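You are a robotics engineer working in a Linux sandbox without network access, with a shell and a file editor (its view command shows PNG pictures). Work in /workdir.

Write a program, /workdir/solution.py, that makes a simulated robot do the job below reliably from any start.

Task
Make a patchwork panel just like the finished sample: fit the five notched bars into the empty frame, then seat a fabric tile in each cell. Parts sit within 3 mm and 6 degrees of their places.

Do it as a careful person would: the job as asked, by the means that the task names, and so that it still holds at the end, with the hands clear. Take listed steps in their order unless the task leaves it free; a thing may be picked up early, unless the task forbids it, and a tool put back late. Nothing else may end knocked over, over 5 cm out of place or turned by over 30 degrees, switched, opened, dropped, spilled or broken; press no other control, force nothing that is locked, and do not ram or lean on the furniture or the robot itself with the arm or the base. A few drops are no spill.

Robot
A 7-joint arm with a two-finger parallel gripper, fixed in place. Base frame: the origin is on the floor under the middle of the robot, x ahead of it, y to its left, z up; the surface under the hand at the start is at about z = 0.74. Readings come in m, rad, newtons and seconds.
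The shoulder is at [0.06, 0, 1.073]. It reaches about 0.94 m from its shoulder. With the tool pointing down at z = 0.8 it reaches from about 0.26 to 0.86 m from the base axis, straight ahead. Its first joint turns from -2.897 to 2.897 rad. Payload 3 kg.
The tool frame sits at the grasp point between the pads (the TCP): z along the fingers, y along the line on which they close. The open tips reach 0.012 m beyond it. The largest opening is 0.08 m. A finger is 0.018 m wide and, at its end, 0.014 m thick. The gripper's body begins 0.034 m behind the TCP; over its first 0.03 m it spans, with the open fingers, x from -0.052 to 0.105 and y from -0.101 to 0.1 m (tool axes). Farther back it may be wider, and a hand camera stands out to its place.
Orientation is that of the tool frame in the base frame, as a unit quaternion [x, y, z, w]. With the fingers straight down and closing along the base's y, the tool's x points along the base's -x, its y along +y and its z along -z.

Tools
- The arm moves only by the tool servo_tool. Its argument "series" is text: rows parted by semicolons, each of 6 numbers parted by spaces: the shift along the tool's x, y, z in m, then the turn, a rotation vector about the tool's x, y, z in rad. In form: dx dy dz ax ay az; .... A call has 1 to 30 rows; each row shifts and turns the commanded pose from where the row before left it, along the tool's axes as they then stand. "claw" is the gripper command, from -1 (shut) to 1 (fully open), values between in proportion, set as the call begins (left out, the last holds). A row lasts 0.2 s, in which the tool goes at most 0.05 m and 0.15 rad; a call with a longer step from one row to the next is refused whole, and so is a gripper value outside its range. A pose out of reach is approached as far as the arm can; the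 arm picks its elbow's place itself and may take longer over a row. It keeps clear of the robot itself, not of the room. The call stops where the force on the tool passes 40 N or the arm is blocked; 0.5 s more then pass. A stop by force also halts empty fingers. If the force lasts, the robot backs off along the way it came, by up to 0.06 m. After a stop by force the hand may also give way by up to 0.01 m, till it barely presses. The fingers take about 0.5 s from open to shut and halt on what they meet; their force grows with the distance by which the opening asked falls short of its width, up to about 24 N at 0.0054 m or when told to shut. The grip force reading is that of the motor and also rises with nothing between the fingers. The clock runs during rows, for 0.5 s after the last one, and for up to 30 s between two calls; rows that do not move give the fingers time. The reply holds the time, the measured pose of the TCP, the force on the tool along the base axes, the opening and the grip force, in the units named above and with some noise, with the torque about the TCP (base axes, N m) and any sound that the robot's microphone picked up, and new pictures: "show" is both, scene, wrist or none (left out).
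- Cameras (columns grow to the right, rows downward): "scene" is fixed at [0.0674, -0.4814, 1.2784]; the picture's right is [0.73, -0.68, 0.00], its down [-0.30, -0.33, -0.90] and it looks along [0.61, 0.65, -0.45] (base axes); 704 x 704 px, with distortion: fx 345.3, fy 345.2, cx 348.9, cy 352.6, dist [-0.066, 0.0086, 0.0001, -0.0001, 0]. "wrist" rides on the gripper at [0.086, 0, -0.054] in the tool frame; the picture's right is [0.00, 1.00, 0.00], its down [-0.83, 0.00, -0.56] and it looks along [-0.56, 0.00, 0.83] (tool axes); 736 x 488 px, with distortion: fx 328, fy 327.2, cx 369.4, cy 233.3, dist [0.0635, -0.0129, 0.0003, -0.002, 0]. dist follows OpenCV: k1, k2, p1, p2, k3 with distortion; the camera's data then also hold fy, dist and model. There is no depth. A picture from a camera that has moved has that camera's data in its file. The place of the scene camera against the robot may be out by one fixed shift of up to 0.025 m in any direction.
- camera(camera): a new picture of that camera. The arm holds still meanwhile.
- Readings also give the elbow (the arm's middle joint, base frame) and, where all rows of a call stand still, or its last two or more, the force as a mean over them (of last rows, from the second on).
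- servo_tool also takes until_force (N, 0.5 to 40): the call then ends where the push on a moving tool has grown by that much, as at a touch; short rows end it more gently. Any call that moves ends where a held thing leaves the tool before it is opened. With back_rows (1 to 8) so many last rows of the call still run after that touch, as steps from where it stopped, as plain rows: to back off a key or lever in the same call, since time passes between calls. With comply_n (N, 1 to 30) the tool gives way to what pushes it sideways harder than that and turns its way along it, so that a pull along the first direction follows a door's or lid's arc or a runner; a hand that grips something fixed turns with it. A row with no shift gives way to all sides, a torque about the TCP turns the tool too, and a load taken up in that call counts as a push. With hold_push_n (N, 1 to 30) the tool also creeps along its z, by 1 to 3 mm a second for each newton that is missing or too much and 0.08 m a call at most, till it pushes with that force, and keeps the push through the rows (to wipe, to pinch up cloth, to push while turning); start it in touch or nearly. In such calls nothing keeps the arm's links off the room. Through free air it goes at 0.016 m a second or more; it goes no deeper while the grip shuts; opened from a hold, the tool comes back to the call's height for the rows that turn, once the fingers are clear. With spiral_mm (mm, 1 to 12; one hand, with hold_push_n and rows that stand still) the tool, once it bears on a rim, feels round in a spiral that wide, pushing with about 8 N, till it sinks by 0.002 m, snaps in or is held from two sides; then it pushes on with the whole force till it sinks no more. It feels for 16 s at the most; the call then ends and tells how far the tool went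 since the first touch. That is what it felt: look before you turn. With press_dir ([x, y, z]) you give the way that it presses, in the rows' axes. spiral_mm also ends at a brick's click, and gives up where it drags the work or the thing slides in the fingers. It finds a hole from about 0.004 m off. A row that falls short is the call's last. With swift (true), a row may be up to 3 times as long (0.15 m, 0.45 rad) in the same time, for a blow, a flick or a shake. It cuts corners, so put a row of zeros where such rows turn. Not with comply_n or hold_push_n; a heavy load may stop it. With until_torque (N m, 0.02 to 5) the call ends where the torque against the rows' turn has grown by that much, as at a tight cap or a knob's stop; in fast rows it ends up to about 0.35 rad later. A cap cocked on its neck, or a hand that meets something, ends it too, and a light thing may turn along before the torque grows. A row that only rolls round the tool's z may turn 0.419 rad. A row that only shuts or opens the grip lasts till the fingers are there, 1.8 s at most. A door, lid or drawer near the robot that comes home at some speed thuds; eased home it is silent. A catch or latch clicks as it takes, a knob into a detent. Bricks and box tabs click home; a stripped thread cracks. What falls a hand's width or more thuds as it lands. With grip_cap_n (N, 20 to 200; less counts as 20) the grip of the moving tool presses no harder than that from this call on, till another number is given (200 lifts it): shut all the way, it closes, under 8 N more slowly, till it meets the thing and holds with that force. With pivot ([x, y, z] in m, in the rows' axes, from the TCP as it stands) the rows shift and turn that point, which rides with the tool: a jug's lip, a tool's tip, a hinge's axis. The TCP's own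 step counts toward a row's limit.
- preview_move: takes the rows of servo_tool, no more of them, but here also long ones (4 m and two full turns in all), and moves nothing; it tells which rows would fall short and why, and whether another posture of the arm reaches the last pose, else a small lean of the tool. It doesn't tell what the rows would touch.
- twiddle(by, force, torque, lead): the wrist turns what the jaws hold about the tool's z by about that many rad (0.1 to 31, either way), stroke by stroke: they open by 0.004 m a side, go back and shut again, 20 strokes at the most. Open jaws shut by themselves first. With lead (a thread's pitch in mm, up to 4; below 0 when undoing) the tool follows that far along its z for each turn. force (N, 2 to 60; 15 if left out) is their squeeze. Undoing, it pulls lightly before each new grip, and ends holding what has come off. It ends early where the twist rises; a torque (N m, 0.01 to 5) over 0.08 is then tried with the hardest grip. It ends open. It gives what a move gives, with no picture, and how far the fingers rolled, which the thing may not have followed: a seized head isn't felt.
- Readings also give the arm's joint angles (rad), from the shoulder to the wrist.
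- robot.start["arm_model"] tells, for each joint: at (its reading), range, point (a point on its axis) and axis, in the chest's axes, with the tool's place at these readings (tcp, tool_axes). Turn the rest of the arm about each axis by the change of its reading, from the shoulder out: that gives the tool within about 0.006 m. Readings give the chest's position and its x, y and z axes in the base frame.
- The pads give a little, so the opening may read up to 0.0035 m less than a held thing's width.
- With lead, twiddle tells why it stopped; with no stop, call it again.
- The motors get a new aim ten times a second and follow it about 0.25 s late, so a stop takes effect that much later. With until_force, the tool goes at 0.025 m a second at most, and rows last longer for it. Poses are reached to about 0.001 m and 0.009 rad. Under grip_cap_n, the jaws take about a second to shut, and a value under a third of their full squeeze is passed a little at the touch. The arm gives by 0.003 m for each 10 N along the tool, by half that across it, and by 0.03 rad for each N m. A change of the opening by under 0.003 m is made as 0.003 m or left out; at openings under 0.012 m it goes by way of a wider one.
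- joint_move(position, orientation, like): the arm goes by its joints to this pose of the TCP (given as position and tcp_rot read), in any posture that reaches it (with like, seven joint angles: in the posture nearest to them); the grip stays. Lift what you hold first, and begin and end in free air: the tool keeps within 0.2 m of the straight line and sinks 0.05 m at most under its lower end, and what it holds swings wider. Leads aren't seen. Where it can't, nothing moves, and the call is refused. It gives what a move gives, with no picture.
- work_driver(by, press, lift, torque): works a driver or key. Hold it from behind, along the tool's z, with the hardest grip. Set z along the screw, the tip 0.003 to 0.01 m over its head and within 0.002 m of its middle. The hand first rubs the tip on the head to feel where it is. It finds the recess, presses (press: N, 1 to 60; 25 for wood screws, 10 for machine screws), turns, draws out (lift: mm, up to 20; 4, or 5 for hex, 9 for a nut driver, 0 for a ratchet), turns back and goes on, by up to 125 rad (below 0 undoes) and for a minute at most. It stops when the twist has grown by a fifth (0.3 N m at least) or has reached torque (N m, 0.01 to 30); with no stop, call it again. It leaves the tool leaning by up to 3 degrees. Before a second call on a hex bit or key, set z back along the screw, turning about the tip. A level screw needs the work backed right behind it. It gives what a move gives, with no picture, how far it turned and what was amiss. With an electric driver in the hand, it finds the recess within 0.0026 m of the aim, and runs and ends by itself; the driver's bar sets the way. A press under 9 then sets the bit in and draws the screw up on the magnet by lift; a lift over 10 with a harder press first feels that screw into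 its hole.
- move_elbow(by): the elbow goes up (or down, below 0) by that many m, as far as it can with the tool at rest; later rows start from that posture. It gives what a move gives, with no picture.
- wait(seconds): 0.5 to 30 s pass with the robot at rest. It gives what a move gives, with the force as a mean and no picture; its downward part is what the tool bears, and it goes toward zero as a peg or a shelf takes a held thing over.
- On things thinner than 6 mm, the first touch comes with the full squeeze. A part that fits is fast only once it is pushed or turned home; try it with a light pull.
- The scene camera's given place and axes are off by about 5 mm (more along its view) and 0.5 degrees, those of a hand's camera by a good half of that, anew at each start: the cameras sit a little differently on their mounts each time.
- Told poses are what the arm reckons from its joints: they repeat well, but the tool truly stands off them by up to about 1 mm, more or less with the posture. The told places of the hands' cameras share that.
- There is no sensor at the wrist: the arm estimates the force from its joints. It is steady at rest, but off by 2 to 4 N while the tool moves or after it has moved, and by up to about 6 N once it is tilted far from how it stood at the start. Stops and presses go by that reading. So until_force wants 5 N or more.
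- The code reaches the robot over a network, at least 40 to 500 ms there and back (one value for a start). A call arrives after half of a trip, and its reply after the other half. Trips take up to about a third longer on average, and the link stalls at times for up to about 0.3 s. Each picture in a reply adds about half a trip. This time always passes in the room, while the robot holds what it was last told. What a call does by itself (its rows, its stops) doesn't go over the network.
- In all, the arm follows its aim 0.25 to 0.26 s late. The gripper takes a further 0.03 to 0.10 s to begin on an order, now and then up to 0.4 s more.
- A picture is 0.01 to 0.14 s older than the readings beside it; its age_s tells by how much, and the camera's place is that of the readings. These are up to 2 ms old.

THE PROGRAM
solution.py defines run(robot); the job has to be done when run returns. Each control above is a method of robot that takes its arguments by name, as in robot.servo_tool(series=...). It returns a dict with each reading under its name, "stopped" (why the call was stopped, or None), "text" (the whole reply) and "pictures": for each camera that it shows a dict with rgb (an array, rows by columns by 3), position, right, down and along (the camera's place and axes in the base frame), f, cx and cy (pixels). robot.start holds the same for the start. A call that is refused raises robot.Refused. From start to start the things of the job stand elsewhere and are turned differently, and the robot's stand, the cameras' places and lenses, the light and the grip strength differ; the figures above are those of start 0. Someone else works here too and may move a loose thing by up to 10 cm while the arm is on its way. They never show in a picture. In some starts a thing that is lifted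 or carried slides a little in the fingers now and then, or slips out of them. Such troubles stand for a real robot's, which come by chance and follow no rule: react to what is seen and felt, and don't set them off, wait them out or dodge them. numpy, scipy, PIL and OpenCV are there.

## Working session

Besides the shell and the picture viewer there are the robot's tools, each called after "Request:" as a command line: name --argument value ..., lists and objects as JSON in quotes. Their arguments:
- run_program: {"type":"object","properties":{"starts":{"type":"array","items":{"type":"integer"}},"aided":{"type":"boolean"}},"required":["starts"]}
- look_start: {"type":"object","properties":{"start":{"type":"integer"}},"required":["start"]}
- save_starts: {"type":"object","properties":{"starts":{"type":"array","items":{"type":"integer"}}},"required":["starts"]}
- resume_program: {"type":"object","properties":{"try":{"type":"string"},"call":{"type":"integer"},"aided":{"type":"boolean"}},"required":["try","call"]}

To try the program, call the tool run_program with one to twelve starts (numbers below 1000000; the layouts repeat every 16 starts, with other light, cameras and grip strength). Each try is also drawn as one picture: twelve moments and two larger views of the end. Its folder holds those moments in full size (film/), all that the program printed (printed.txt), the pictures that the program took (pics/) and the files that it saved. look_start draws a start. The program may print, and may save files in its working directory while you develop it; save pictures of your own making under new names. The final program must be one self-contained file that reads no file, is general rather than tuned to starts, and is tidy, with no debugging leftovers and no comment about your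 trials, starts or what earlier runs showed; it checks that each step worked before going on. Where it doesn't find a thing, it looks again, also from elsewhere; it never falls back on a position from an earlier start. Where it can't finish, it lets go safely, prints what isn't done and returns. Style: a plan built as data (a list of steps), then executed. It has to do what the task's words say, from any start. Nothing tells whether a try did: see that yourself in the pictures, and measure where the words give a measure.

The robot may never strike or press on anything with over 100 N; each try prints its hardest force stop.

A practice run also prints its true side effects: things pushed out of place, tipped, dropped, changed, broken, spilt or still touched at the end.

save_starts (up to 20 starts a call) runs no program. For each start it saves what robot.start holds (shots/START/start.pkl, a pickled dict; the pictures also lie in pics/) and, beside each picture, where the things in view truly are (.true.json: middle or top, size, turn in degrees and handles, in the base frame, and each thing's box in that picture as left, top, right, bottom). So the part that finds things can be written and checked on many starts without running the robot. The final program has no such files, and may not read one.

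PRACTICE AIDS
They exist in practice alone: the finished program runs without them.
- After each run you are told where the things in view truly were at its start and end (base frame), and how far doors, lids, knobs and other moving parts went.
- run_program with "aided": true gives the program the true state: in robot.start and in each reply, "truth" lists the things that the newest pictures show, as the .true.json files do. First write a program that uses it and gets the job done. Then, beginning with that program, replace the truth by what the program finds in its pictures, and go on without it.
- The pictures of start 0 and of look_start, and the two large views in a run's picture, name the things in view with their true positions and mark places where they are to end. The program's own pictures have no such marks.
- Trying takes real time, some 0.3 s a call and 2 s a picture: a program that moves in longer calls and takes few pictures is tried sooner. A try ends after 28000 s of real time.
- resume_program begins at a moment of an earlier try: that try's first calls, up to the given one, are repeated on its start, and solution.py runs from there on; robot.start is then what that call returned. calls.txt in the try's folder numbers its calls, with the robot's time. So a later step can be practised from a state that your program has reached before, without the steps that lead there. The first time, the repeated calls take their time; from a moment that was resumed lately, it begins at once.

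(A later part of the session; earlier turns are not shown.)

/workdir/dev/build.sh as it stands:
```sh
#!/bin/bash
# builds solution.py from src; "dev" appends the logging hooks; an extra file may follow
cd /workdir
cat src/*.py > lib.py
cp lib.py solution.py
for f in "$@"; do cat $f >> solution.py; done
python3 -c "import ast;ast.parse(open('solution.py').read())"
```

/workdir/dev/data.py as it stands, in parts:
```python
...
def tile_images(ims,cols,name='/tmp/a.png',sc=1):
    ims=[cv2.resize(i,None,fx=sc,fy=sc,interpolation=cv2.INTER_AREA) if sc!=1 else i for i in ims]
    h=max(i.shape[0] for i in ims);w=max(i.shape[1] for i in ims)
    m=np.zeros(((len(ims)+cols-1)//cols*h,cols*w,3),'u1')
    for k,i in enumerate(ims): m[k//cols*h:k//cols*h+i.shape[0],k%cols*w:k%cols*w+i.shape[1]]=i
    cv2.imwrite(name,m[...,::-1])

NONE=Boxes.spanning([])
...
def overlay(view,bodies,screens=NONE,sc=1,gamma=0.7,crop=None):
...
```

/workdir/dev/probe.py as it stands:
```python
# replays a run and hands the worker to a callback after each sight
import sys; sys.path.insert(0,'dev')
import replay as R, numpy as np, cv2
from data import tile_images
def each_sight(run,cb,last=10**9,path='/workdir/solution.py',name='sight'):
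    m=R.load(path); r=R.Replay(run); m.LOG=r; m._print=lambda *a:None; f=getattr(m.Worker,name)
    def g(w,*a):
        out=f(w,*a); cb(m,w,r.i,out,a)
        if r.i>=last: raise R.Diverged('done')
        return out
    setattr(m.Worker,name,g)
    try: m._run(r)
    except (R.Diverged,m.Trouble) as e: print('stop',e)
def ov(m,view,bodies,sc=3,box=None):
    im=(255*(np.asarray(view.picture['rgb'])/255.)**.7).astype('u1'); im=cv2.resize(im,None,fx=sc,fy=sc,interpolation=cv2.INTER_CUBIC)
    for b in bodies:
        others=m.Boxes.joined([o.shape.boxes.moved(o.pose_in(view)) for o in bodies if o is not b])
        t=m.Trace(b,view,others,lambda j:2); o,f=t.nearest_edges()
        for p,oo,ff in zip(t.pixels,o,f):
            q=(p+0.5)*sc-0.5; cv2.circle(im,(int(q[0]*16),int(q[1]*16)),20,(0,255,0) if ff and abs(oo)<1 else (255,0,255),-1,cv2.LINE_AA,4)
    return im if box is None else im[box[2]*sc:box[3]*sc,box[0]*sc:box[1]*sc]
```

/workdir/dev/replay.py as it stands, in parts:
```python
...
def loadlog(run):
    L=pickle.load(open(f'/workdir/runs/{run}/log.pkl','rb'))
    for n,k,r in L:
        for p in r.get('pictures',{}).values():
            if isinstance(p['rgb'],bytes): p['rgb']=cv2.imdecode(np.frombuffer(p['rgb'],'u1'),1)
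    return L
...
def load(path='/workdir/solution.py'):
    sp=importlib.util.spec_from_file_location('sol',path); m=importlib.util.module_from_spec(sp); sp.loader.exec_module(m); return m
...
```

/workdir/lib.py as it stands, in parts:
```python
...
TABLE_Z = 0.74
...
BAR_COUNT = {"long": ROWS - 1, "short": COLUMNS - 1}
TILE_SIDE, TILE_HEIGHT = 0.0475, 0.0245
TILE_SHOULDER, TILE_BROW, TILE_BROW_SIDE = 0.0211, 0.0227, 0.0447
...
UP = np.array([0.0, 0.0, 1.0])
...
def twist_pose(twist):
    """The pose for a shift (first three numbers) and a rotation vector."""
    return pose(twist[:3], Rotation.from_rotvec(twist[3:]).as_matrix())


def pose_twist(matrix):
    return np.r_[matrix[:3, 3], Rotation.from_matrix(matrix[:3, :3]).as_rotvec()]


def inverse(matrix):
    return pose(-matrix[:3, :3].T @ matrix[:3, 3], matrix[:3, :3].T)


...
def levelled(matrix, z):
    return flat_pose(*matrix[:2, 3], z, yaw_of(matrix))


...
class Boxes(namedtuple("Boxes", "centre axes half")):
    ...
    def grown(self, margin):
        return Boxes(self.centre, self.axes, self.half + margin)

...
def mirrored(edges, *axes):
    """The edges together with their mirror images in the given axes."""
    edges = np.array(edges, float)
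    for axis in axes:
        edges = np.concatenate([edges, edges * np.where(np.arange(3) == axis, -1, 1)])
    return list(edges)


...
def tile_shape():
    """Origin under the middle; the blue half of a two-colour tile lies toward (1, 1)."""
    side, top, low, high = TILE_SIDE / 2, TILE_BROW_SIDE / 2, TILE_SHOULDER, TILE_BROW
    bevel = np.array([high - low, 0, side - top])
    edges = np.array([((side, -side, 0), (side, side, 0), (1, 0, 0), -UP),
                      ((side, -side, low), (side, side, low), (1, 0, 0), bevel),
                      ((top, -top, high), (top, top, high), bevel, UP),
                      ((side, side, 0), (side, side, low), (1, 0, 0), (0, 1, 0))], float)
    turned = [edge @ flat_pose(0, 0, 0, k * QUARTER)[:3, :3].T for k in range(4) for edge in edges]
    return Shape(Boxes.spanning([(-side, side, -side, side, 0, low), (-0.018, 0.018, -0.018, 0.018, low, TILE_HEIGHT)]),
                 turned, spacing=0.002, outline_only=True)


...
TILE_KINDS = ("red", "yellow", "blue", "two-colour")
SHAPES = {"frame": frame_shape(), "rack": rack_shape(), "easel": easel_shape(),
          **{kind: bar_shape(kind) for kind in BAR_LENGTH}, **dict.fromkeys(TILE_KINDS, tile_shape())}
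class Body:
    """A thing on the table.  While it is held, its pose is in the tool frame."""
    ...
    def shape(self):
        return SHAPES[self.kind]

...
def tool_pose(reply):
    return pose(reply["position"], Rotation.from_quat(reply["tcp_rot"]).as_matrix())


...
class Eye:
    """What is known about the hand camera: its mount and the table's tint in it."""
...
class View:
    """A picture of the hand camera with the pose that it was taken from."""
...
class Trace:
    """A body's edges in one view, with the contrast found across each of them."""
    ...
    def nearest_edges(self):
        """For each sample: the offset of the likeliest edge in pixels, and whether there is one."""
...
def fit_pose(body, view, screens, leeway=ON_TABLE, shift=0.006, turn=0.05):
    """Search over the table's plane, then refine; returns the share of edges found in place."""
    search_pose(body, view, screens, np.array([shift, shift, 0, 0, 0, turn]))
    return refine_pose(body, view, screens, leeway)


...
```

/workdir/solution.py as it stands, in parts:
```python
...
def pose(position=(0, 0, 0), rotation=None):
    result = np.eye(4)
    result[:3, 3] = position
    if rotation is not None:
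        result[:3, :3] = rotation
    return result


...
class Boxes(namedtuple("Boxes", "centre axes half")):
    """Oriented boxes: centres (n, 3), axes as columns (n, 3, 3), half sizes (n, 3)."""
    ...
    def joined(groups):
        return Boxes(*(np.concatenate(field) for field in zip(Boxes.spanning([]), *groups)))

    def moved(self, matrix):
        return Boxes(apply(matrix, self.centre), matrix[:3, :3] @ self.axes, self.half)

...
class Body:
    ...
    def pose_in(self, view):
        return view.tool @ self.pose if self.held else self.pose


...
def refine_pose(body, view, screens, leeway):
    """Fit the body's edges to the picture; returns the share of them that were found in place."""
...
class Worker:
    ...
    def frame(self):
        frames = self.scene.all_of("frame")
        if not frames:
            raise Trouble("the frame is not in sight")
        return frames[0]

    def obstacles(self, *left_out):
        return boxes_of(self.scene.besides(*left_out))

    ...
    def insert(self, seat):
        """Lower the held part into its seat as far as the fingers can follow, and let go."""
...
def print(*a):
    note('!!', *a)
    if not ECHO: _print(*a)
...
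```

```bash
cd /workdir && grep -h -E "PLAY|STOP|!!" runs/015_start0/trace.txt | cut -c1-150 | sed 's/the force on the tool changed by as much as was asked; the commanded pose now lies on the ro/touch/'; echo;  grep -h -E "PLAY|STOP|!!" runs/015_start18/trace.txt | sed 's/the force on the tool changed by as much as was asked; the commanded pose now lies on the ro/touch/'| cut -c1-150; echo; tail -32 runs/015_start29/trace.txt | cut -c1-170
```

```text
  42    STOP stopped in row 5: touch [-1.0, -0.7, 0.7] 0.0074
 131 !! short bar 3: no such part is in sight
 183   STOP stopped in row 3: the held thing left the tool; the commanded pose is now the measured one [-0.2, 0.0, 1.0] 0.0
 183 !! red tile in row 1, column 1: the arm was stopped: stopped in row 3: the held thing left the tool; the commanded pose is now the measured one
 209  PLAY x -1.01 -2.14 mid -1.57 | y 0.69 -0.98 mid -0.15 | held [-0.9  0.4 28.6] first [-1.   0.3 28.5] pitch -0
 239  PLAY x -0.33 -2.74 mid -1.54 | y 0.28 -1.28 mid -0.50 | held [-0.3  0.3 28.9] first [-0.4  0.3 28.9] pitch -9
 270  PLAY x -0.65 -2.20 mid -1.43 | y 0.98 -1.04 mid -0.03 | held [-1.3  0.3 28.4] first [-1.4  0.3 28.4] pitch -10
 293  STOP stopped in row 8: touch [-0.1, 0.2, 2.2] 0.0471
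 296  STOP stopped in row 9: touch [0.6, 0.9, 0.9] 0.0471
 301  STOP stopped in row 8: touch [-3.3, -0.3, 2.6] 0.0471
 304  STOP stopped in row 8: touch [0.6, 0.0, 1.5] 0.0471
 305 !! two-colour tile in row 3, column 3: the part does not go in
 366  PLAY x -0.98 -2.82 mid -1.90 | y 0.54 0.10 mid 0.32 | held [-0.9  0.1 28.9] first [-0.5  0.2 28.7] pitch 14
 389  STOP stopped in row 9: touch [2.9, -0.3, 3.7] 0.0471
 404  PLAY x -2.01 -3.42 mid -2.72 | y 0.61 -1.24 mid -0.32 | held [-1.6  0.1 28.1] first [-1.5  0.1 28.1] pitch 13
 435  PLAY x -1.10 -1.95 mid -1.52 | y 0.91 -0.75 mid 0.08 | held [-0.4  0.3 31.8] first [-1.   0.4 29.2] pitch -9
 466  PLAY x -0.44 -1.93 mid -1.19 | y 0.63 -1.04 mid -0.20 | held [ 0.2  0.3 28.2] first [ 0.1  0.3 28.2] pitch -6
 500  PLAY x -0.82 -2.36 mid -1.59 | y 0.88 -1.08 mid -0.10 | held [-0.6  0.3 28. ] first [-0.7  0.2 28.1] pitch -10
 535  PLAY x -0.93 -2.13 mid -1.53 | y 0.66 -1.18 mid -0.26 | held [-1.4  0.3 27.9] first [-1.4  0.3 28. ] pitch -3
 569  PLAY x -0.79 -3.25 mid -2.02 | y 0.42 -1.14 mid -0.36 | held [-1.2  0.3 28.1] first [-1.2  0.2 28.2] pitch -7
 573  !! NOT SEATED
 581 !! blue tile in row 2, column 2: the fingers did not close on the part
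 590 !! blue tile in row 2, column 2: the fingers did not close on the part
 604 !! blue tile in row 2, column 2: the part could not be made out in the fingers
 606 !! blue tile in row 2, column 2: the part could not be made out in the fingers
 608 !! blue tile in row 2, column 2: the part could not be made out in the fingers
 608 !! Traceback (most recent call last):

 193  PLAY x -1.11 -2.88 mid -2.00 | y 0.91 -1.15 mid -0.12 | held [-1.   0.3 29.4] first [-0.9  0.3 29.3] pitch 1
 228  PLAY x -0.47 -2.63 mid -1.55 | y 0.49 -1.06 mid -0.28 | held [-1.1  0.2 28.5] first [-1.2  0.2 28.6] pitch -5
 257  PLAY x -0.37 -1.64 mid -1.00 | y 0.84 -0.99 mid -0.07 | held [-1.1  0.2 27.9] first [-1.3  0.3 28.1] pitch 5
 301  PLAY x -1.51 -3.32 mid -2.42 | y 0.32 -1.01 mid -0.34 | held [-1.   0.  28.7] first [-1.3  0.1 28.8] pitch -36
 326  STOP stopped in row 9: touch [-2.2, -3.4, 1.3] 0.0472
 343  PLAY x -1.46 -4.51 mid -2.98 | y 0.58 -0.62 mid -0.02 | held [-0.3  0.1 28.4] first [-1.5  0.1 28.8] pitch -74
 374  PLAY x -1.56 -3.65 mid -2.60 | y 0.82 -0.85 mid -0.02 | held [-0.6  0.2 29.1] first [-1.1  0.4 29.4] pitch -11
 422  PLAY x -0.62 -2.15 mid -1.38 | y 0.62 -1.00 mid -0.19 | held [-1.1  0.3 28.6] first [-1.2  0.2 28.7] pitch 1
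 472  PLAY x -0.28 -1.86 mid -1.07 | y 1.00 -0.67 mid 0.17 | held [-1.4  0.2 28.8] first [-1.6  0.2 28.9] pitch -6
 500  PLAY x -1.16 -2.54 mid -1.85 | y 0.65 -0.89 mid -0.12 | held [-0.7  0.3 28.4] first [-0.6  0.3 28.4] pitch 1
 534  PLAY x 0.33 -2.87 mid -1.27 | y 1.28 -0.83 mid 0.23 | held [-1.   0.2 28.5] first [-1.   0.3 28.5] pitch -11
 569  PLAY x 0.95 -2.78 mid -0.91 | y 1.12 -1.16 mid -0.02 | held [-0.4  0.2 28.5] first [-0.4  0.2 28.5] pitch -9
 603  PLAY x -0.83 -2.24 mid -1.54 | y 1.21 -0.80 mid 0.21 | held [-1.1  0.2 29. ] first [-1.2  0.2 29.1] pitch -6

 291  sight -> 0.93 0.88 [2.3 1.1 23.8 | -0 -4 3] hand [-0.3 0.0 0.5 | -0 15 0] F[-3.4, 1.0, 38.3]
 292  STOP stopped in row 1: the force on the tool passed its limit at 44 N (the readings are from after the stop); the c [0.4, -1.1, 1.7] 0.0467
 292 !! red tile in row 1, column 1: the arm was stopped: stopped in row 1: the force on the tool passed its limit at 44 N (the readings are from after the stop); the com
 292 recover
 293  park
 297   STOP stopped in row 5: the force on the tool changed by as much as was asked; the commanded pose now lies on the ro [-1.7, -1.6, 4.5] 0.0467
 297   let_go 0.06
 300  take_stock
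 303   update gone two-colour(0.565 -0.206 0.740 85) new
 303   survey
 324   update gone two-colour(0.664 -0.171 0.740 59) new two-colour(0.664 -0.171 0.740 59)
 324 fit red
 324  pick red(0.437 0.030 0.740 -18) grip([ 0.  0. 28.] o64 s0 l0)
 336   measure_held -> 0.92 w46.7 [0.0 -0.2 -0.2 | 0 -15 1]
 338  sight -> 0.88 0.81 [-1.7 -1.3 41.4 | 0 10 2] hand [-0.0 -0.0 -0.1 | 0 6 0] F[-0.1, 0.5, -0.3]
 340  sight -> 0.85 0.87 [1.7 1.4 24.2 | -5 -5 10] hand [0.0 -0.0 0.0 | 0 2 1] F[-5.4, -1.3, 16.4]
 342  sight -> 0.90 0.90 [2.4 1.5 23.9 | 1 -6 1] hand [0.0 -0.0 -0.0 | 0 3 1] F[-4.8, 0.8, 27.9]
 344  sight -> 0.92 0.90 [2.8 1.2 23.8 | 5 -11 1] hand [0.0 -0.0 0.0 | 0 3 2] F[-2.6, 2.0, 35.0]
 345  STOP stopped in row 1: the force on the tool passed its limit at 43 N (the readings are from after the stop); the c [-4.9, -1.1, 15.2] 0.0467
 345 !! red tile in row 1, column 1: the arm was stopped: stopped in row 1: the force on the tool passed its limit at 43 N (the readings are from after the stop); the com
 345 !! Traceback (most recent call last):
  File "solution.py", line 1433, in run
    try: _run(logged)
         ~~~~^^^^^^^^
  File "solution.py", line 1352, in run
    persist(worker, step.name, worker.fit, step.kind, step.seat)
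    ~~~~~~~^^^^^^^^^^^^^^^^^^^^^^^^^^^^^^^^^^^^^^^^^^^^^^^^^^^^^
  File "solution.py", line 1343, in persist
    raise Trouble(f"gave up on: {name}")
<run_path>.Trouble: gave up on: red tile in row 1, column 1

 345 END clock 557.1 cpu 36
```

View /workdir/runs/015_start18/film.png

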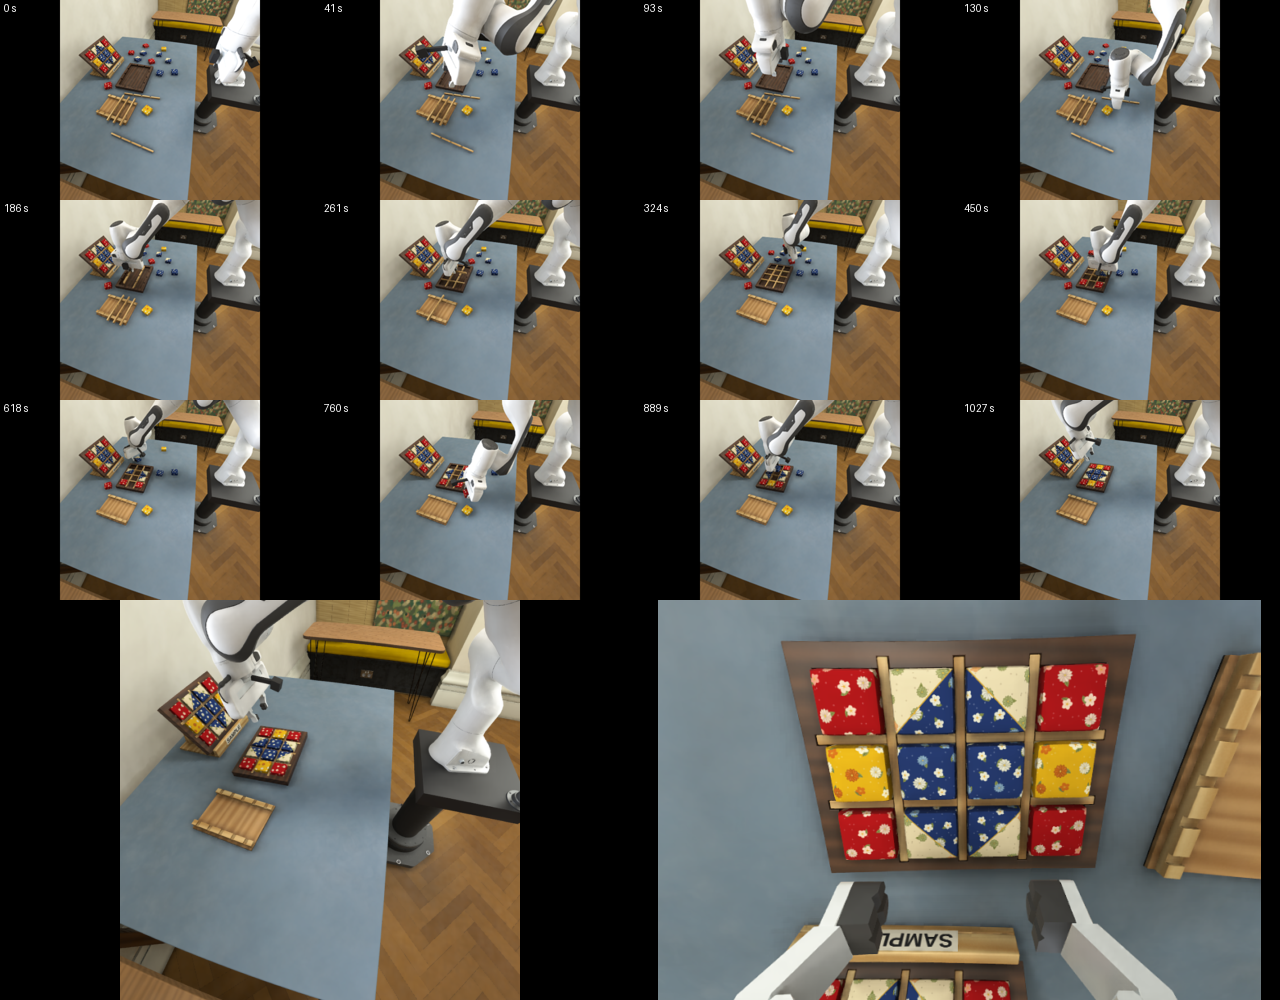

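```bash
cd /workdir && cat > /tmp/q.py <<'E'
import sys; sys.path.insert(0,'dev')
from probe import *
import pickle
out=[]
def cb(m,w,i,o,a):
    if not w.held.is_bar: out.append((i,w.held.kind,w.held.pose.copy(),w.eye.mount.copy(),w.frame.pose.copy()))
run=sys.argv[1]
each_sight(run,cb,path=f'/workdir/runs/{run}/solution.py',name='measure_held')
pickle.dump(out,open(f'/tmp/held_{run}.pkl','wb')); print([(o[0],o[1][:1]) for o in out])
E
(python3 /tmp/q.py 015_start18 & python3 /tmp/q.py 015_start0; wait) 2>&1 | cut -c1-900; cat dev/dims.py | head -50
```

```text
[(178, 'r'), (180, 'r'), (182, 'r'), (209, 'r'), (211, 'r'), (213, 'r'), (215, 'r'), (217, 'r'), (242, 't'), (244, 't'), (246, 't'), (271, 't'), (273, 't'), (275, 't'), (277, 't'), (279, 't'), (283, 't'), (285, 't'), (287, 't'), (289, 't'), (317, 't'), (319, 't'), (321, 't'), (323, 't'), (325, 't'), (328, 't'), (330, 't'), (332, 't'), (357, 't'), (359, 't'), (361, 't'), (363, 't'), (388, 'r'), (390, 'r'), (405, 'r'), (407, 'r'), (409, 'r'), (411, 'r'), (436, 'r'), (438, 'r'), (440, 'r'), (457, 'r'), (459, 'r'), (461, 'r'), (485, 'y'), (487, 'y'), (489, 'y'), (514, 'b'), (516, 'b'), (518, 'b'), (520, 'b'), (522, 'b'), (550, 'b'), (552, 'b'), (554, 'b'), (556, 'b'), (558, 'b'), (583, 'y'), (585, 'y'), (587, 'y'), (589, 'y'), (591, 'y')]
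stop gave up on: blue tile in row 2, column 2
[(194, 'r'), (196, 'r'), (198, 'r'), (224, 'r'), (226, 'r'), (228, 'r'), (253, 't'), (255, 't'), (257, 't'), (259, 't'), (284, 't'), (286, 't'), (288, 't'), (290, 't'), (292, 't'), (295, 't'), (298, 't'), (300, 't'), (303, 't'), (308, 't'), (344, 't'), (348, 't'), (350, 't'), (352, 't'), (354, 't'), (380, 't'), (382, 't'), (384, 't'), (386, 't'), (388, 't'), (391, 't'), (393, 't'), (418, 't'), (420, 't'), (422, 't'), (424, 't'), (451, 'r'), (453, 'r'), (455, 'r'), (480, 'r'), (482, 'r'), (484, 'r'), (486, 'r'), (488, 'r'), (514, 'y'), (517, 'y'), (519, 'y'), (521, 'y'), (523, 'y'), (549, 'b'), (551, 'b'), (553, 'b'), (555, 'b'), (557, 'b'), (602, 'b')]
import sys,time; sys.path.insert(0,'dev')
from data import *
import lib
def getp(n):
    if n=='round': return None
    if n in ('long','short'): return lib.BAR_LENGTH[n]
    return getattr(lib,n)
def build(kind,P):
    for n,v in P.items():
        if n in ('long','short'): lib.BAR_LENGTH[n]=v
        elif n!='round': setattr(lib,n,v)
    s={'frame':lib.frame_shape,'long':lambda:lib.bar_shape('long'),'short':lambda:lib.bar_shape('short'),'rack':lib.rack_shape,'easel':lib.easel_shape}.get(kind,lib.tile_shape)()
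    if 'round' in P: s.rounding=P['round']
    lib.SHAPES[kind]=s
def fitdims(groups,P,iters=6,pix=3,sig=0.001):
    # groups: list of (body, views, screens, leeway)
    names=list(P); kinds={g[0].kind for g in groups}; P0=dict(P)
    for it in range(iters):
        for k in kinds: build(k,P)
        for b,vs,sc,lee in groups: refine_pose(b,vs,sc,lee,(pix,2))
        T=[[Trace(b,v,sc,lambda j:pix) for v in vs] for b,vs,sc,lee in groups]
        D=[]
        for n in names:
            Q=dict(P); Q[n]+=1e-7
            for k in kinds: build(k,Q)
            D.append(np.concatenate([((Trace(b,v,sc,lambda j:1).pixels-t.pixels)*t.across).sum(1)/1e-7 for (b,vs,sc,lee),ts in zip(groups,T) for v,t in zip(vs,ts)]))
        for k in kinds: build(k,P)
        D=np.array(D).T; N=len(D); J=np.zeros((N,6*len(groups))); o=[];f=[];a=0
        for g,ts in enumerate(T):
            for t in ts:
                J[a:a+len(t.pixels),6*g:6*g+6]=t.jacobian; a+=len(t.pixels); oo,ff=t.nearest_edges(); o.append(oo); f.append(ff)
        o=np.concatenate(o);f=np.concatenate(f); A=np.c_[D,J][f]; o=o[f]
        S=np.diag(np.r_[np.full(len(names),1/sig**2),np.concatenate([4/g[3]**2 for g in groups])]); x=np.zeros(A.shape[1])
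        for s in (1.5,1,.7,.5,.5,.5):
            W=A.T/(1+((o-A@x)/s)**2); x=np.linalg.solve(W@A+S,W@o)
        for n,d in zip(names,x): P[n]+=d
        for g,G in enumerate(groups): G[0].pose=G[0].pose@twist_pose(x[len(names)+6*g:][:6])
        sd=np.sqrt(np.diag(np.linalg.inv(W@A+S)))[:len(names)]
    print(len(o),'med',np.median(abs(o-A@x)).round(3),{n:(round(P[n]*1000,2),round(s*1000,2)) for n,s in zip(names,sd)})
    for k in kinds: build(k,P)
if __name__=='__main__':
    eye,V,L=logviews('002_start0'); eye.mount=eye.told_mount@np.load('/tmp/mount0.npy')
    G=[]
    for i in (5,6,7,8,9):
        b=Body('frame',flat_pose(.6696,.0515,.74,-1.4679)); fit_pose(b,[V[i]],NONE,ANYWHERE); G.append((b,[V[i]],NONE,ANYWHERE))
    fitdims(G,{n:getp(n) for n in 'FRAME_LENGTH FRAME_WIDTH OPENING_LENGTH OPENING_WIDTH SLOT_WIDTH SLOT_DEPTH'.split()}|{'round':.0005})
    fitdims(G,{n:getp(n) for n in 'FRAME_LENGTH FRAME_WIDTH OPENING_LENGTH OPENING_WIDTH SLOT_WIDTH SLOT_DEPTH'.split()}|{'round':.0001},sig=0.001)
    T={}
    for r in L:
        for t in r.get('truth',[]): T[(t['name'],tuple(t['centre']))]=t
```

```bash
cd /workdir && cat > /tmp/q.py <<'E'
import sys; sys.path.insert(0,'dev')
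from data import *
import pickle
ims=[]
for run,calls in (('015_start18',(178,485)),('015_start0',(224,549))):
    L=loadlog(run); H={h[0]:h for h in pickle.load(open(f'/tmp/held_{run}.pkl','rb'))}
    eye=Eye(L[0][2])
    for i in calls:
        eye.mount=H[i][3]; v=View(L[i][2],eye); b=Body(H[i][1],H[i][2]); b.held=True
        ims.append(overlay(v,[b],sc=3,crop=50))
tile_images(ims,2)
E
python3 /tmp/q.py
```

```text
(no output)
```

View /tmp/a.png

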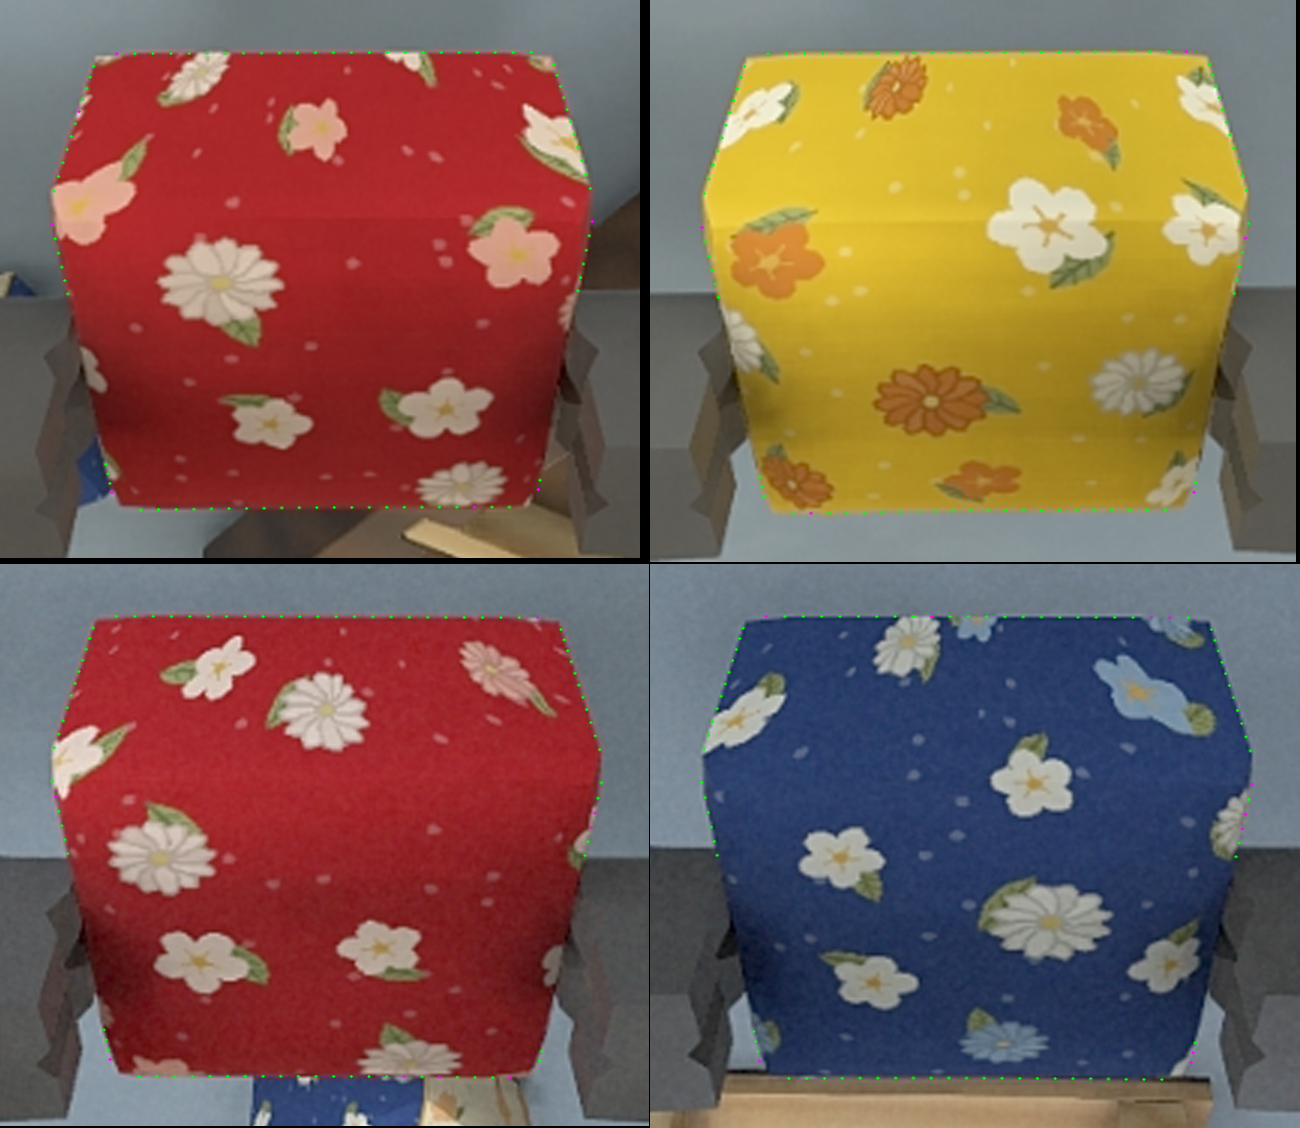

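```bash
cd /workdir && python3 - <<'E'
import re
s=open('src/b_shapes.py').read()
old=s[s.index('    side, top, low, high = TILE_SIDE / 2'):s.index('    turned = [edge @')]
new='''    side, top, low, high = TILE_SIDE / 2, TILE_BROW_SIDE / 2, TILE_SHOULDER, TILE_BROW
    bevel, flat = np.array([high - low, 0, side - top]), side - TILE_CORNER
    edges = np.array([((side, -flat, 0), (side, flat, 0), (1, 0, 0), -UP),
                      ((side, -flat, low), (side, flat, low), (1, 0, 0), bevel),
                      ((top, -flat, high), (top, flat, high), bevel, UP),
                      *mirrored([((side, flat, 0), (side, flat, low), (1, 0, 0), (1, 1, 0))], 1)], float)
'''
s=s.replace(old,new); open('src/b_shapes.py','w').write(s)
s=open('src/a_core.py').read()
s=s.replace('TILE_SIDE, TILE_HEIGHT = 0.0475, 0.0245','TILE_SIDE, TILE_HEIGHT, TILE_CORNER = 0.0475, 0.0245, 0.0015'); open('src/a_core.py','w').write(s)
E
dev/build.sh dev/hook.py
cat > dev/dims2.py <<'E'
import sys,pickle; sys.path.insert(0,'dev')
from data import *
import lib
def build(P):
    for n,v in P.items(): setattr(lib,n,v)
    s=lib.tile_shape(); s.boxes=s.boxes.grown(-0.001)
    for k in TILE_KINDS: lib.SHAPES[k]=s
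def fitdims(G,P,sig,iters=6,pix=3):
    names=list(P); P0=dict(P)
    for it in range(iters):
        build(P)
        T=[Trace(b,v,NONE,lambda j:pix) for b,v,lee,p0 in G]; D=[]
        for n in names:
            Q=dict(P); Q[n]+=1e-8; build(Q)
            D.append(np.concatenate([((Trace(b,v,NONE,lambda j:1).pixels-t.pixels)*t.across).sum(1)/1e-8 for (b,v,lee,p0),t in zip(G,T)]))
        build(P)
        D=np.array(D).T; N=len(D); J=np.zeros((N,6*len(G))); o=[];f=[];a=0
        for g,t in enumerate(T):
            J[a:a+len(t.pixels),6*g:6*g+6]=t.jacobian; a+=len(t.pixels); oo,ff=t.nearest_edges(); o.append(oo); f.append(ff)
        o=np.concatenate(o);f=np.concatenate(f); A=np.c_[D,J][f]; o=o[f]
        S=np.diag(np.r_[1/np.array(sig)**2,np.concatenate([1/g[2]**2 for g in G])]); x=np.zeros(A.shape[1])
        drift=np.r_[[P[n]-P0[n] for n in names],np.concatenate([pose_twist(inverse(p0)@b.pose) for b,v,lee,p0 in G])]
        for s in (1.5,1,.7,.5,.5,.5):
            W=A.T/(1+((o-A@x)/s)**2); x=np.linalg.solve(W@A+S,W@o-S@drift)
        for n,d in zip(names,x): P[n]+=d
        for g,(b,*_) in enumerate(G): b.pose=b.pose@twist_pose(x[len(names)+6*g:][:6])
        sd=np.sqrt(np.diag(np.linalg.inv(W@A+S)))[:len(names)]
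    print(len(o),'med',np.median(abs(o-A@x)).round(3),{n:(round(P[n]*1000,2),round(s*1000,2)) for n,s in zip(names,sd)})
G=[];info=[]
for run,calls in (('015_start18',(178,209,242,271,317,357,388,436,457,485,514,550,583)),('015_start0',(194,224,253,284,344,380,418,451,480,514,549))):
    L=loadlog(run); H={h[0]:h for h in pickle.load(open(f'/tmp/held_{run}.pkl','rb'))}
    eye=Eye(L[0][2])
    for i in calls:
        eye.mount=H[i][3]; v=View(L[i][2],eye); b=Body(H[i][1],H[i][2]); b.held=True
        # the tool's pose when the jaws shut gives the tile's height and tilt in the hand
        j=max(k for k in range(i) if L[k][1].get('claw')==-1); T=tool_pose(L[j][2]); w=T@b.pose
        p0=inverse(T)@levelled(w,TABLE_Z); old=b.pose; b.pose=p0
        G.append((b,v,np.array([.01,.01,.0003,.003,.003,.1]),p0)); info.append((run,i,old,p0))
        k=max(k for k in range(j) if L[k][2].get('pictures')); v2=View(L[k][2],eye); b2=Body(b.kind,levelled(w,TABLE_Z)); fit_pose(b2,v2,NONE)
        G.append((b2,v2,np.array([.01,.01,.0003,.001,.001,.1]),b2.pose)); info.append((T,))
    del L
P={n:getattr(lib,n) for n in 'TILE_SIDE TILE_CORNER TILE_SHOULDER TILE_BROW TILE_BROW_SIDE'.split()}
fitdims(G,P,[.001]*5)
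for (b,*_),(b2,*_),(run,i,old,p0),(T,) in zip(G[::2],G[1::2],info[::2],info[1::2]):
    print(run,i,'old',old[:3,3]*1000,'new',b.pose[:3,3]*1000,'table',(inverse(T)@b2.pose)[:3,3]*1000,np.round(pose_twist(inverse(p0)@b.pose)[2:5]*1000,1))
E
python3 dev/dims2.py
```

```text
4622 med 0.195 {'TILE_SIDE': (np.float64(47.88), np.float64(0.09)), 'TILE_CORNER': (np.float64(1.05), np.float64(0.13)), 'TILE_SHOULDER': (np.float64(19.92), np.float64(0.16)), 'TILE_BROW': (np.float64(22.08), np.float64(0.09)), 'TILE_BROW_SIDE': (np.float64(45.06), np.float64(0.21))}
015_start18 178 old [-0.9156  0.3117 29.2784] new [-0.7127  0.3435 28.6666] table [-0.4819  0.1473 28.7617] [ 0.  -0.5  0.9]
015_start18 209 old [-1.1811  0.1883 28.6172] new [-0.9703  0.1384 28.0267] table [-0.7616  0.0515 28.2014] [0.1 0.3 0.7]
015_start18 242 old [-1.32    0.3212 28.1058] new [-0.9569  0.2699 27.4179] table [ 0.0606 -0.3796 27.4783] [ 0.1 -0.6  0.1]
015_start18 271 old [-1.3221  0.0863 28.8439] new [-0.9202  0.1587 28.1063] table [-0.2867  0.2137 28.1697] [-0.1  0.1  0.1]
015_start18 317 old [-1.5051  0.1264 28.8438] new [-1.1358  0.1531 28.1435] table [-0.5994  0.4229 28.3547] [0.  0.4 0.2]
015_start18 357 old [-1.0897  0.3826 29.429 ] new [-0.6253  0.3204 28.6329] table [ 0.2001 -0.0854 28.3851] [-0.3 -0.4  0.7]
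015_start18 388 old [-4.5885  0.2239 18.7263] new [-4.1226  0.21   18.0811] table [-3.8605  0.1719 18.3031] [0.1 0.1 0.2]
015_start18 436 old [-8.9691  0.1977 19.0696] new [-8.3118  0.2297 18.4716] table [-9.2316  0.2374 18.0504] [ 0.  -0.   0.2]
015_start18 457 old [-1.5586  0.2158 28.8916] new [-1.3483  0.1701 28.2963] table [-0.793  -0.55   28.6647] [ 0.1 -0.6  0.2]
015_start18 485 old [-0.6293  0.2774 28.3508] new [-0.5053  0.2047 27.8336] table [-0.1489 -0.362  28.3196] [0.4 0.4 0.8]
015_start18 514 old [-1.0047  0.3351 28.5228] new [-0.8537  0.3151 27.9405] table [-0.57   -0.1078 27.9318] [ 0.1 -0.1  1.3]
015_start18 550 old [-0.4404  0.2062 28.5244] new [-0.1674  0.0354 27.8766] table [ 0.0202 -0.5954 28.1439] [0.2 0.3 0.1]
015_start18 583 old [-1.1946  0.1942 29.0748] new [-1.0051  0.1839 28.5002] table [-0.4106 -0.3558 28.6071] [ 0.2 -0.4  0.6]
015_start0 194 old [-0.9675  0.3249 28.5205] new [-0.7294  0.3693 27.9254] table [-0.051   0.7096 28.4772] [ 0.4  0.2 -0.7]
015_start0 224 old [-0.4384  0.2981 28.9452] new [-0.2095  0.3385 28.3147] table [-0.0424  0.2115 28.4184] [-0.  -0.3  0.9]
015_start0 253 old [-1.3775  0.2757 28.3869] new [-1.2294  0.241  27.8592] table [-0.7309 -0.1494 28.0644] [0.2 0.  0.1]
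015_start0 284 old [ 0.0086  0.3509 28.6334] new [ 0.119   0.3486 28.1211] table [ 0.7276 -0.4761 28.52  ] [ 0.4 -0.8 -0.3]
015_start0 344 old [-0.5366  0.1579 28.699 ] new [-0.2586  0.2273 28.0866] table [-0.0018 -0.3584 28.6627] [0.4 0.1 0.8]
015_start0 380 old [-1.5439  0.0895 28.1017] new [-1.0673  0.0986 27.3068] table [-0.6271  0.6385 27.587 ] [ 0.1 -0.1  0.9]
015_start0 418 old [-1.0354  0.4223 29.2109] new [-0.6551  0.4892 28.4414] table [ 0.0067  0.127  28.3111] [-0.1  0.4  0.1]
015_start0 451 old [ 0.1274  0.3066 28.2216] new [ 0.4079  0.3565 27.5486] table [ 0.5602  0.3812 27.7302] [ 0.1 -0.7  0.2]
015_start0 480 old [-0.6957  0.2444 28.0701] new [-0.5438  0.1866 27.509 ] table [-0.2871 -0.0016 27.8748] [ 0.2  0.  -0.7]
015_start0 514 old [-1.414   0.2831 27.9716] new [-1.2256  0.2792 27.3842] table [-0.641   0.0695 27.7254] [0.2 0.  0.8]
015_start0 549 old [-1.2324  0.2461 28.151 ] new [-1.0927  0.2124 27.6144] table [-0.4012 -0.0631 27.9687] [ 0.4  0.7 -0.3]
```

```bash
cd /workdir && cat > /tmp/q.py <<'E'
import sys; sys.path.insert(0,'dev')
from probe import *
import pickle
np.set_printoptions(precision=2,suppress=True,linewidth=170)
prev=[None]
def cb(m,w,i,o,a):
    v=a[0]; T=v.tool
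    b=m.Body('frame',o); sc=w.obstacles(w.frame)
    if w.held: sc=m.Boxes.joined([sc,w.held.shape.boxes.moved(w.held.pose_in(v)).grown(0.001)])
    m.refine_pose(b,v,sc,m.ANYWHERE)
    key=(w.held.kind if w.held else None,round(T[2,3],2))
    if key!=prev[0]: print(i,key,'xdir',T[:2,0],'est',(o[:3,3]-[.67,.05,.74])*1000,'free',(b.pose[:3,3]-[.67,.05,.74])*1000,'tilt about tool y %.1f'%(1000*b.pose[:3,2]@np.r_[T[:2,0],0]))
    prev[0]=key
run=sys.argv[1]
each_sight(run,cb,last=345,path=f'/workdir/runs/{run}/solution.py',name='measure_frame')
E
python3 /tmp/q.py 013_start0 | cut -c1-150
```

```text
Traceback (most recent call last):
  File "/tmp/q.py", line 15, in <module>
    each_sight(run,cb,last=345,path=f'/workdir/runs/{run}/solution.py',name='measure_frame')
    ~~~~~~~~~~^^^^^^^^^^^^^^^^^^^^^^^^^^^^^^^^^^^^^^^^^^^^^^^^^^^^^^^^^^^^^^^^^^^^^^^^^^^^^^
  File "/workdir/dev/probe.py", line 12, in each_sight
    try: m._run(r)
         ~~~~~~^^^
  File "/workdir/runs/013_start0/solution.py", line 1348, in run
    persist(worker, "finding the parts", worker.explore)
    ~~~~~~~^^^^^^^^^^^^^^^^^^^^^^^^^^^^^^^^^^^^^^^^^^^^^
  File "/workdir/runs/013_start0/solution.py", line 1340, in persist
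    return action(*arguments)
  File "/workdir/runs/013_start0/solution.py", line 1382, in g
    if before: note(name, *filter(None, map(_short, a)))
               ~~~~^^^^^^^^^^^^^^^^^^^^^^^^^^^^^^^^^^^^^
  File "/workdir/runs/013_start0/solution.py", line 1371, in note
    _lines.append('%4d %s%s' % (getattr(LOG, 'i', None) or len(LOG) - 1, ' ' * _depth[0], ' '.join(map(str, a))))
                                                           ~~~^^^^^
TypeError: object of type 'Replay' has no len()
```

```bash
cd /workdir && sed -i "s/m.LOG=r; m._print=lambda \*a:None;/m.LOG=r; m._print=m.note=lambda *a:None;/" dev/probe.py && python3 /tmp/q.py 013_start0 | cut -c1-150
```

```text
57 ('long', np.float64(0.81)) xdir [-0.1   0.99] est [0.01 2.09 0.01] free [ 0.01  2.07 -0.01] tilt about tool y 2.0
59 ('long', np.float64(0.78)) xdir [-0.1  1. ] est [-0.05  2.02  0.02] free [-0.13  1.96 -0.05] tilt about tool y 2.6
66 ('long', np.float64(0.77)) xdir [-0.1   0.99] est [-0.21  1.93  0.05] free [-0.34  1.83 -0.04] tilt about tool y 2.7
68 ('long', np.float64(0.79)) xdir [-0.1   0.99] est [0.09 1.87 0.08] free [0.08 1.84 0.05] tilt about tool y 2.0
70 ('long', np.float64(0.78)) xdir [-0.1   0.99] est [-0.17  2.01 -0.05] free [-0.25  1.96 -0.12] tilt about tool y 1.6
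77 ('long', np.float64(0.77)) xdir [-0.1   0.99] est [-0.24  1.75  0.05] free [-0.41  1.64 -0.09] tilt about tool y 3.1
81 (None, np.float64(0.83)) xdir [-0.1   0.99] est [0.25 1.74 0.03] free [0.24 1.73 0.02] tilt about tool y 1.9
94 ('long', np.float64(0.81)) xdir [ 0.1 -1. ] est [-0.19  1.2  -0.19] free [-0.18  1.21 -0.19] tilt about tool y -1.4
96 ('long', np.float64(0.78)) xdir [ 0.1 -1. ] est [-0.04  1.39  0.03] free [-0.03  1.41  0.04] tilt about tool y -1.3
98 ('long', np.float64(0.77)) xdir [ 0.1 -1. ] est [-0.13  1.32  0.15] free [-0.09  1.33  0.12] tilt about tool y 0.9
102 (None, np.float64(0.83)) xdir [ 0.1 -1. ] est [-0.08  1.01 -0.17] free [-0.07  1.02 -0.18] tilt about tool y -2.0
115 ('short', np.float64(0.81)) xdir [-0.99 -0.1 ] est [-0.35  1.5   0.1 ] free [-0.37  1.51  0.13] tilt about tool y -2.0
117 ('short', np.float64(0.78)) xdir [-0.99 -0.1 ] est [-0.1   1.75 -0.04] free [-0.13  1.77 -0.  ] tilt about tool y -1.6
119 ('short', np.float64(0.77)) xdir [-0.99 -0.1 ] est [-0.19  2.18 -0.28] free [-0.3   2.18  0.81] tilt about tool y 0.5
123 (None, np.float64(0.83)) xdir [-0.99 -0.1 ] est [-0.66  1.45 -0.23] free [-0.5   1.48 -0.21] tilt about tool y -2.0
136 ('short', np.float64(0.81)) xdir [-1.  -0.1] est [-0.01  1.7  -0.15] free [-0.02  1.71 -0.15] tilt about tool y -1.3
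138 ('short', np.float64(0.78)) xdir [-0.99 -0.11] est [-0.33  1.73 -0.12] free [-0.33  1.73 -0.11] tilt about tool y -0.5
144 ('short', np.float64(0.77)) xdir [-1.  -0.1] est [-0.2   1.65  0.14] free [-0.36  1.59  0.31] tilt about tool y -4.0
148 (None, np.float64(0.83)) xdir [-1.  -0.1] est [-0.3   1.69 -0.18] free [-0.31  1.7  -0.18] tilt about tool y -1.6
160 ('short', np.float64(0.81)) xdir [-0.99 -0.11] est [-0.36  1.6  -0.27] free [-0.36  1.58 -0.27] tilt about tool y -0.8
162 ('short', np.float64(0.78)) xdir [-1.  -0.1] est [-0.23  1.59 -0.22] free [-0.24  1.6  -0.18] tilt about tool y -2.3
164 ('short', np.float64(0.77)) xdir [-1.  -0.1] est [-0.29  1.85 -0.14] free [-0.3   1.81 -0.02] tilt about tool y -2.0
166 ('short', np.float64(0.78)) xdir [-1.  -0.1] est [-0.37  1.54 -0.2 ] free [-0.36  1.54 -0.2 ] tilt about tool y -0.8
170 ('short', np.float64(0.77)) xdir [-1.  -0.1] est [-0.42  1.9   0.22] free [-0.44  1.79  0.44] tilt about tool y -2.1
172 ('short', np.float64(0.78)) xdir [-1.  -0.1] est [-0.02  1.5  -0.3 ] free [-0.03  1.49 -0.29] tilt about tool y -0.9
181 ('short', np.float64(0.76)) xdir [-0.99 -0.1 ] est [-0.19  1.52 -0.34] free [-0.2   1.45  0.1 ] tilt about tool y -0.2
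185 (None, np.float64(0.83)) xdir [-0.99 -0.1 ] est [-0.32  1.56 -0.28] free [-0.33  1.54 -0.28] tilt about tool y -1.3
197 ('red', np.float64(0.82)) xdir [-0.99 -0.11] est [-0.37  1.46  0.04] free [-0.46  1.44  0.13] tilt about tool y -3.0
199 ('red', np.float64(0.8)) xdir [-0.99 -0.1 ] est [-0.42  1.6   0.29] free [-0.5   1.57  0.37] tilt about tool y -1.9
201 ('red', np.float64(0.78)) xdir [-0.99 -0.1 ] est [-0.2   1.79  0.19] free [-0.24  1.7   0.8 ] tilt about tool y 2.6
205 (None, np.float64(0.84)) xdir [-0.99 -0.1 ] est [-0.42  1.52 -0.06] free [-0.5   1.49  0.05] tilt about tool y -3.6
217 ('red', np.float64(0.82)) xdir [-0.99 -0.11] est [ 0.05  1.66 -0.5 ] free [-0.07  1.9  -0.92] tilt about tool y 5.6
219 ('red', np.float64(0.79)) xdir [-0.99 -0.11] est [-0.56  1.7  -0.02] free [-0.36  2.01 -0.35] tilt about tool y 2.7
227 ('red', np.float64(0.8)) xdir [-1.  -0.1] est [-0.48  1.71 -0.11] free [-0.71  1.93 -0.28] tilt about tool y 2.4
231 ('red', np.float64(0.78)) xdir [-0.99 -0.11] est [-0.79  1.75 -0.04] free [-0.15  2.16 -0.52] tilt about tool y 1.2
235 (None, np.float64(0.84)) xdir [-0.99 -0.11] est [-1.08  1.45  0.05] free [-1.01  1.57  0.02] tilt about tool y -1.2
247 ('two-colour', np.float64(0.82)) xdir [-0.99 -0.1 ] est [-0.7   1.79 -0.13] free [-0.73  1.82 -0.12] tilt about tool y -1.4
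249 ('two-colour', np.float64(0.8)) xdir [-0.99 -0.1 ] est [-0.56  1.74 -0.12] free [-0.58  1.78 -0.11] tilt about tool y -1.3
251 ('two-colour', np.float64(0.78)) xdir [-0.99 -0.1 ] est [-0.87  2.09 -0.16] free [-0.88  2.09 -0.19] tilt about tool y -1.3
255 (None, np.float64(0.84)) xdir [-0.99 -0.1 ] est [-1.    1.62 -0.26] free [-1.03  1.65 -0.24] tilt about tool y -1.9
268 ('two-colour', np.float64(0.82)) xdir [0.99 0.11] est [-0.3   1.46 -0.1 ] free [-0.32  1.45 -0.09] tilt about tool y 2.3
270 ('two-colour', np.float64(0.8)) xdir [0.99 0.11] est [-0.1   1.24  0.01] free [-0.15  1.21  0.  ] tilt about tool y 3.8
272 ('two-colour', np.float64(0.79)) xdir [0.99 0.11] est [-0.11  1.18 -0.15] free [-0.18  1.29 -0.12] tilt about tool y 3.6
274 ('two-colour', np.float64(0.8)) xdir [0.99 0.11] est [ 0.02  1.29 -0.22] free [-0.02  1.27 -0.23] tilt about tool y 3.4
278 ('two-colour', np.float64(0.79)) xdir [1.  0.1] est [-0.09  1.21  0.19] free [-0.13  1.36  0.23] tilt about tool y 3.9
280 ('two-colour', np.float64(0.8)) xdir [1.  0.1] est [-0.11  1.24 -0.03] free [-0.15  1.21 -0.04] tilt about tool y 3.4
289 ('two-colour', np.float64(0.79)) xdir [0.99 0.12] est [-0.1   1.28  0.  ] free [-0.15  1.29  0.  ] tilt about tool y 3.9
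291 ('two-colour', np.float64(0.8)) xdir [0.99 0.12] est [-0.22  1.3  -0.06] free [-0.25  1.3  -0.06] tilt about tool y 3.5
300 ('two-colour', np.float64(0.79)) xdir [0.99 0.11] est [-0.34  1.22  0.05] free [-0.39  1.32  0.08] tilt about tool y 4.0
337 ('two-colour', np.float64(0.82)) xdir [-0.1  1. ] est [-0.48  1.55  0.18] free [-0.43  1.54  0.  ] tilt about tool y 4.1
339 ('two-colour', np.float64(0.8)) xdir [-0.1  1. ] est [-0.57  1.92  0.1 ] free [-0.45  1.8  -0.13] tilt about tool y 2.1
341 ('two-colour', np.float64(0.78)) xdir [-0.1   0.99] est [-0.37  2.07  0.12] free [-0.22  1.93 -0.14] tilt about tool y 4.3
345 (None, np.float64(0.84)) xdir [-0.1   0.99] est [-0.23  1.85  0.22] free [-0.22  2.26  0.06] tilt about tool y 3.0
stop done
```

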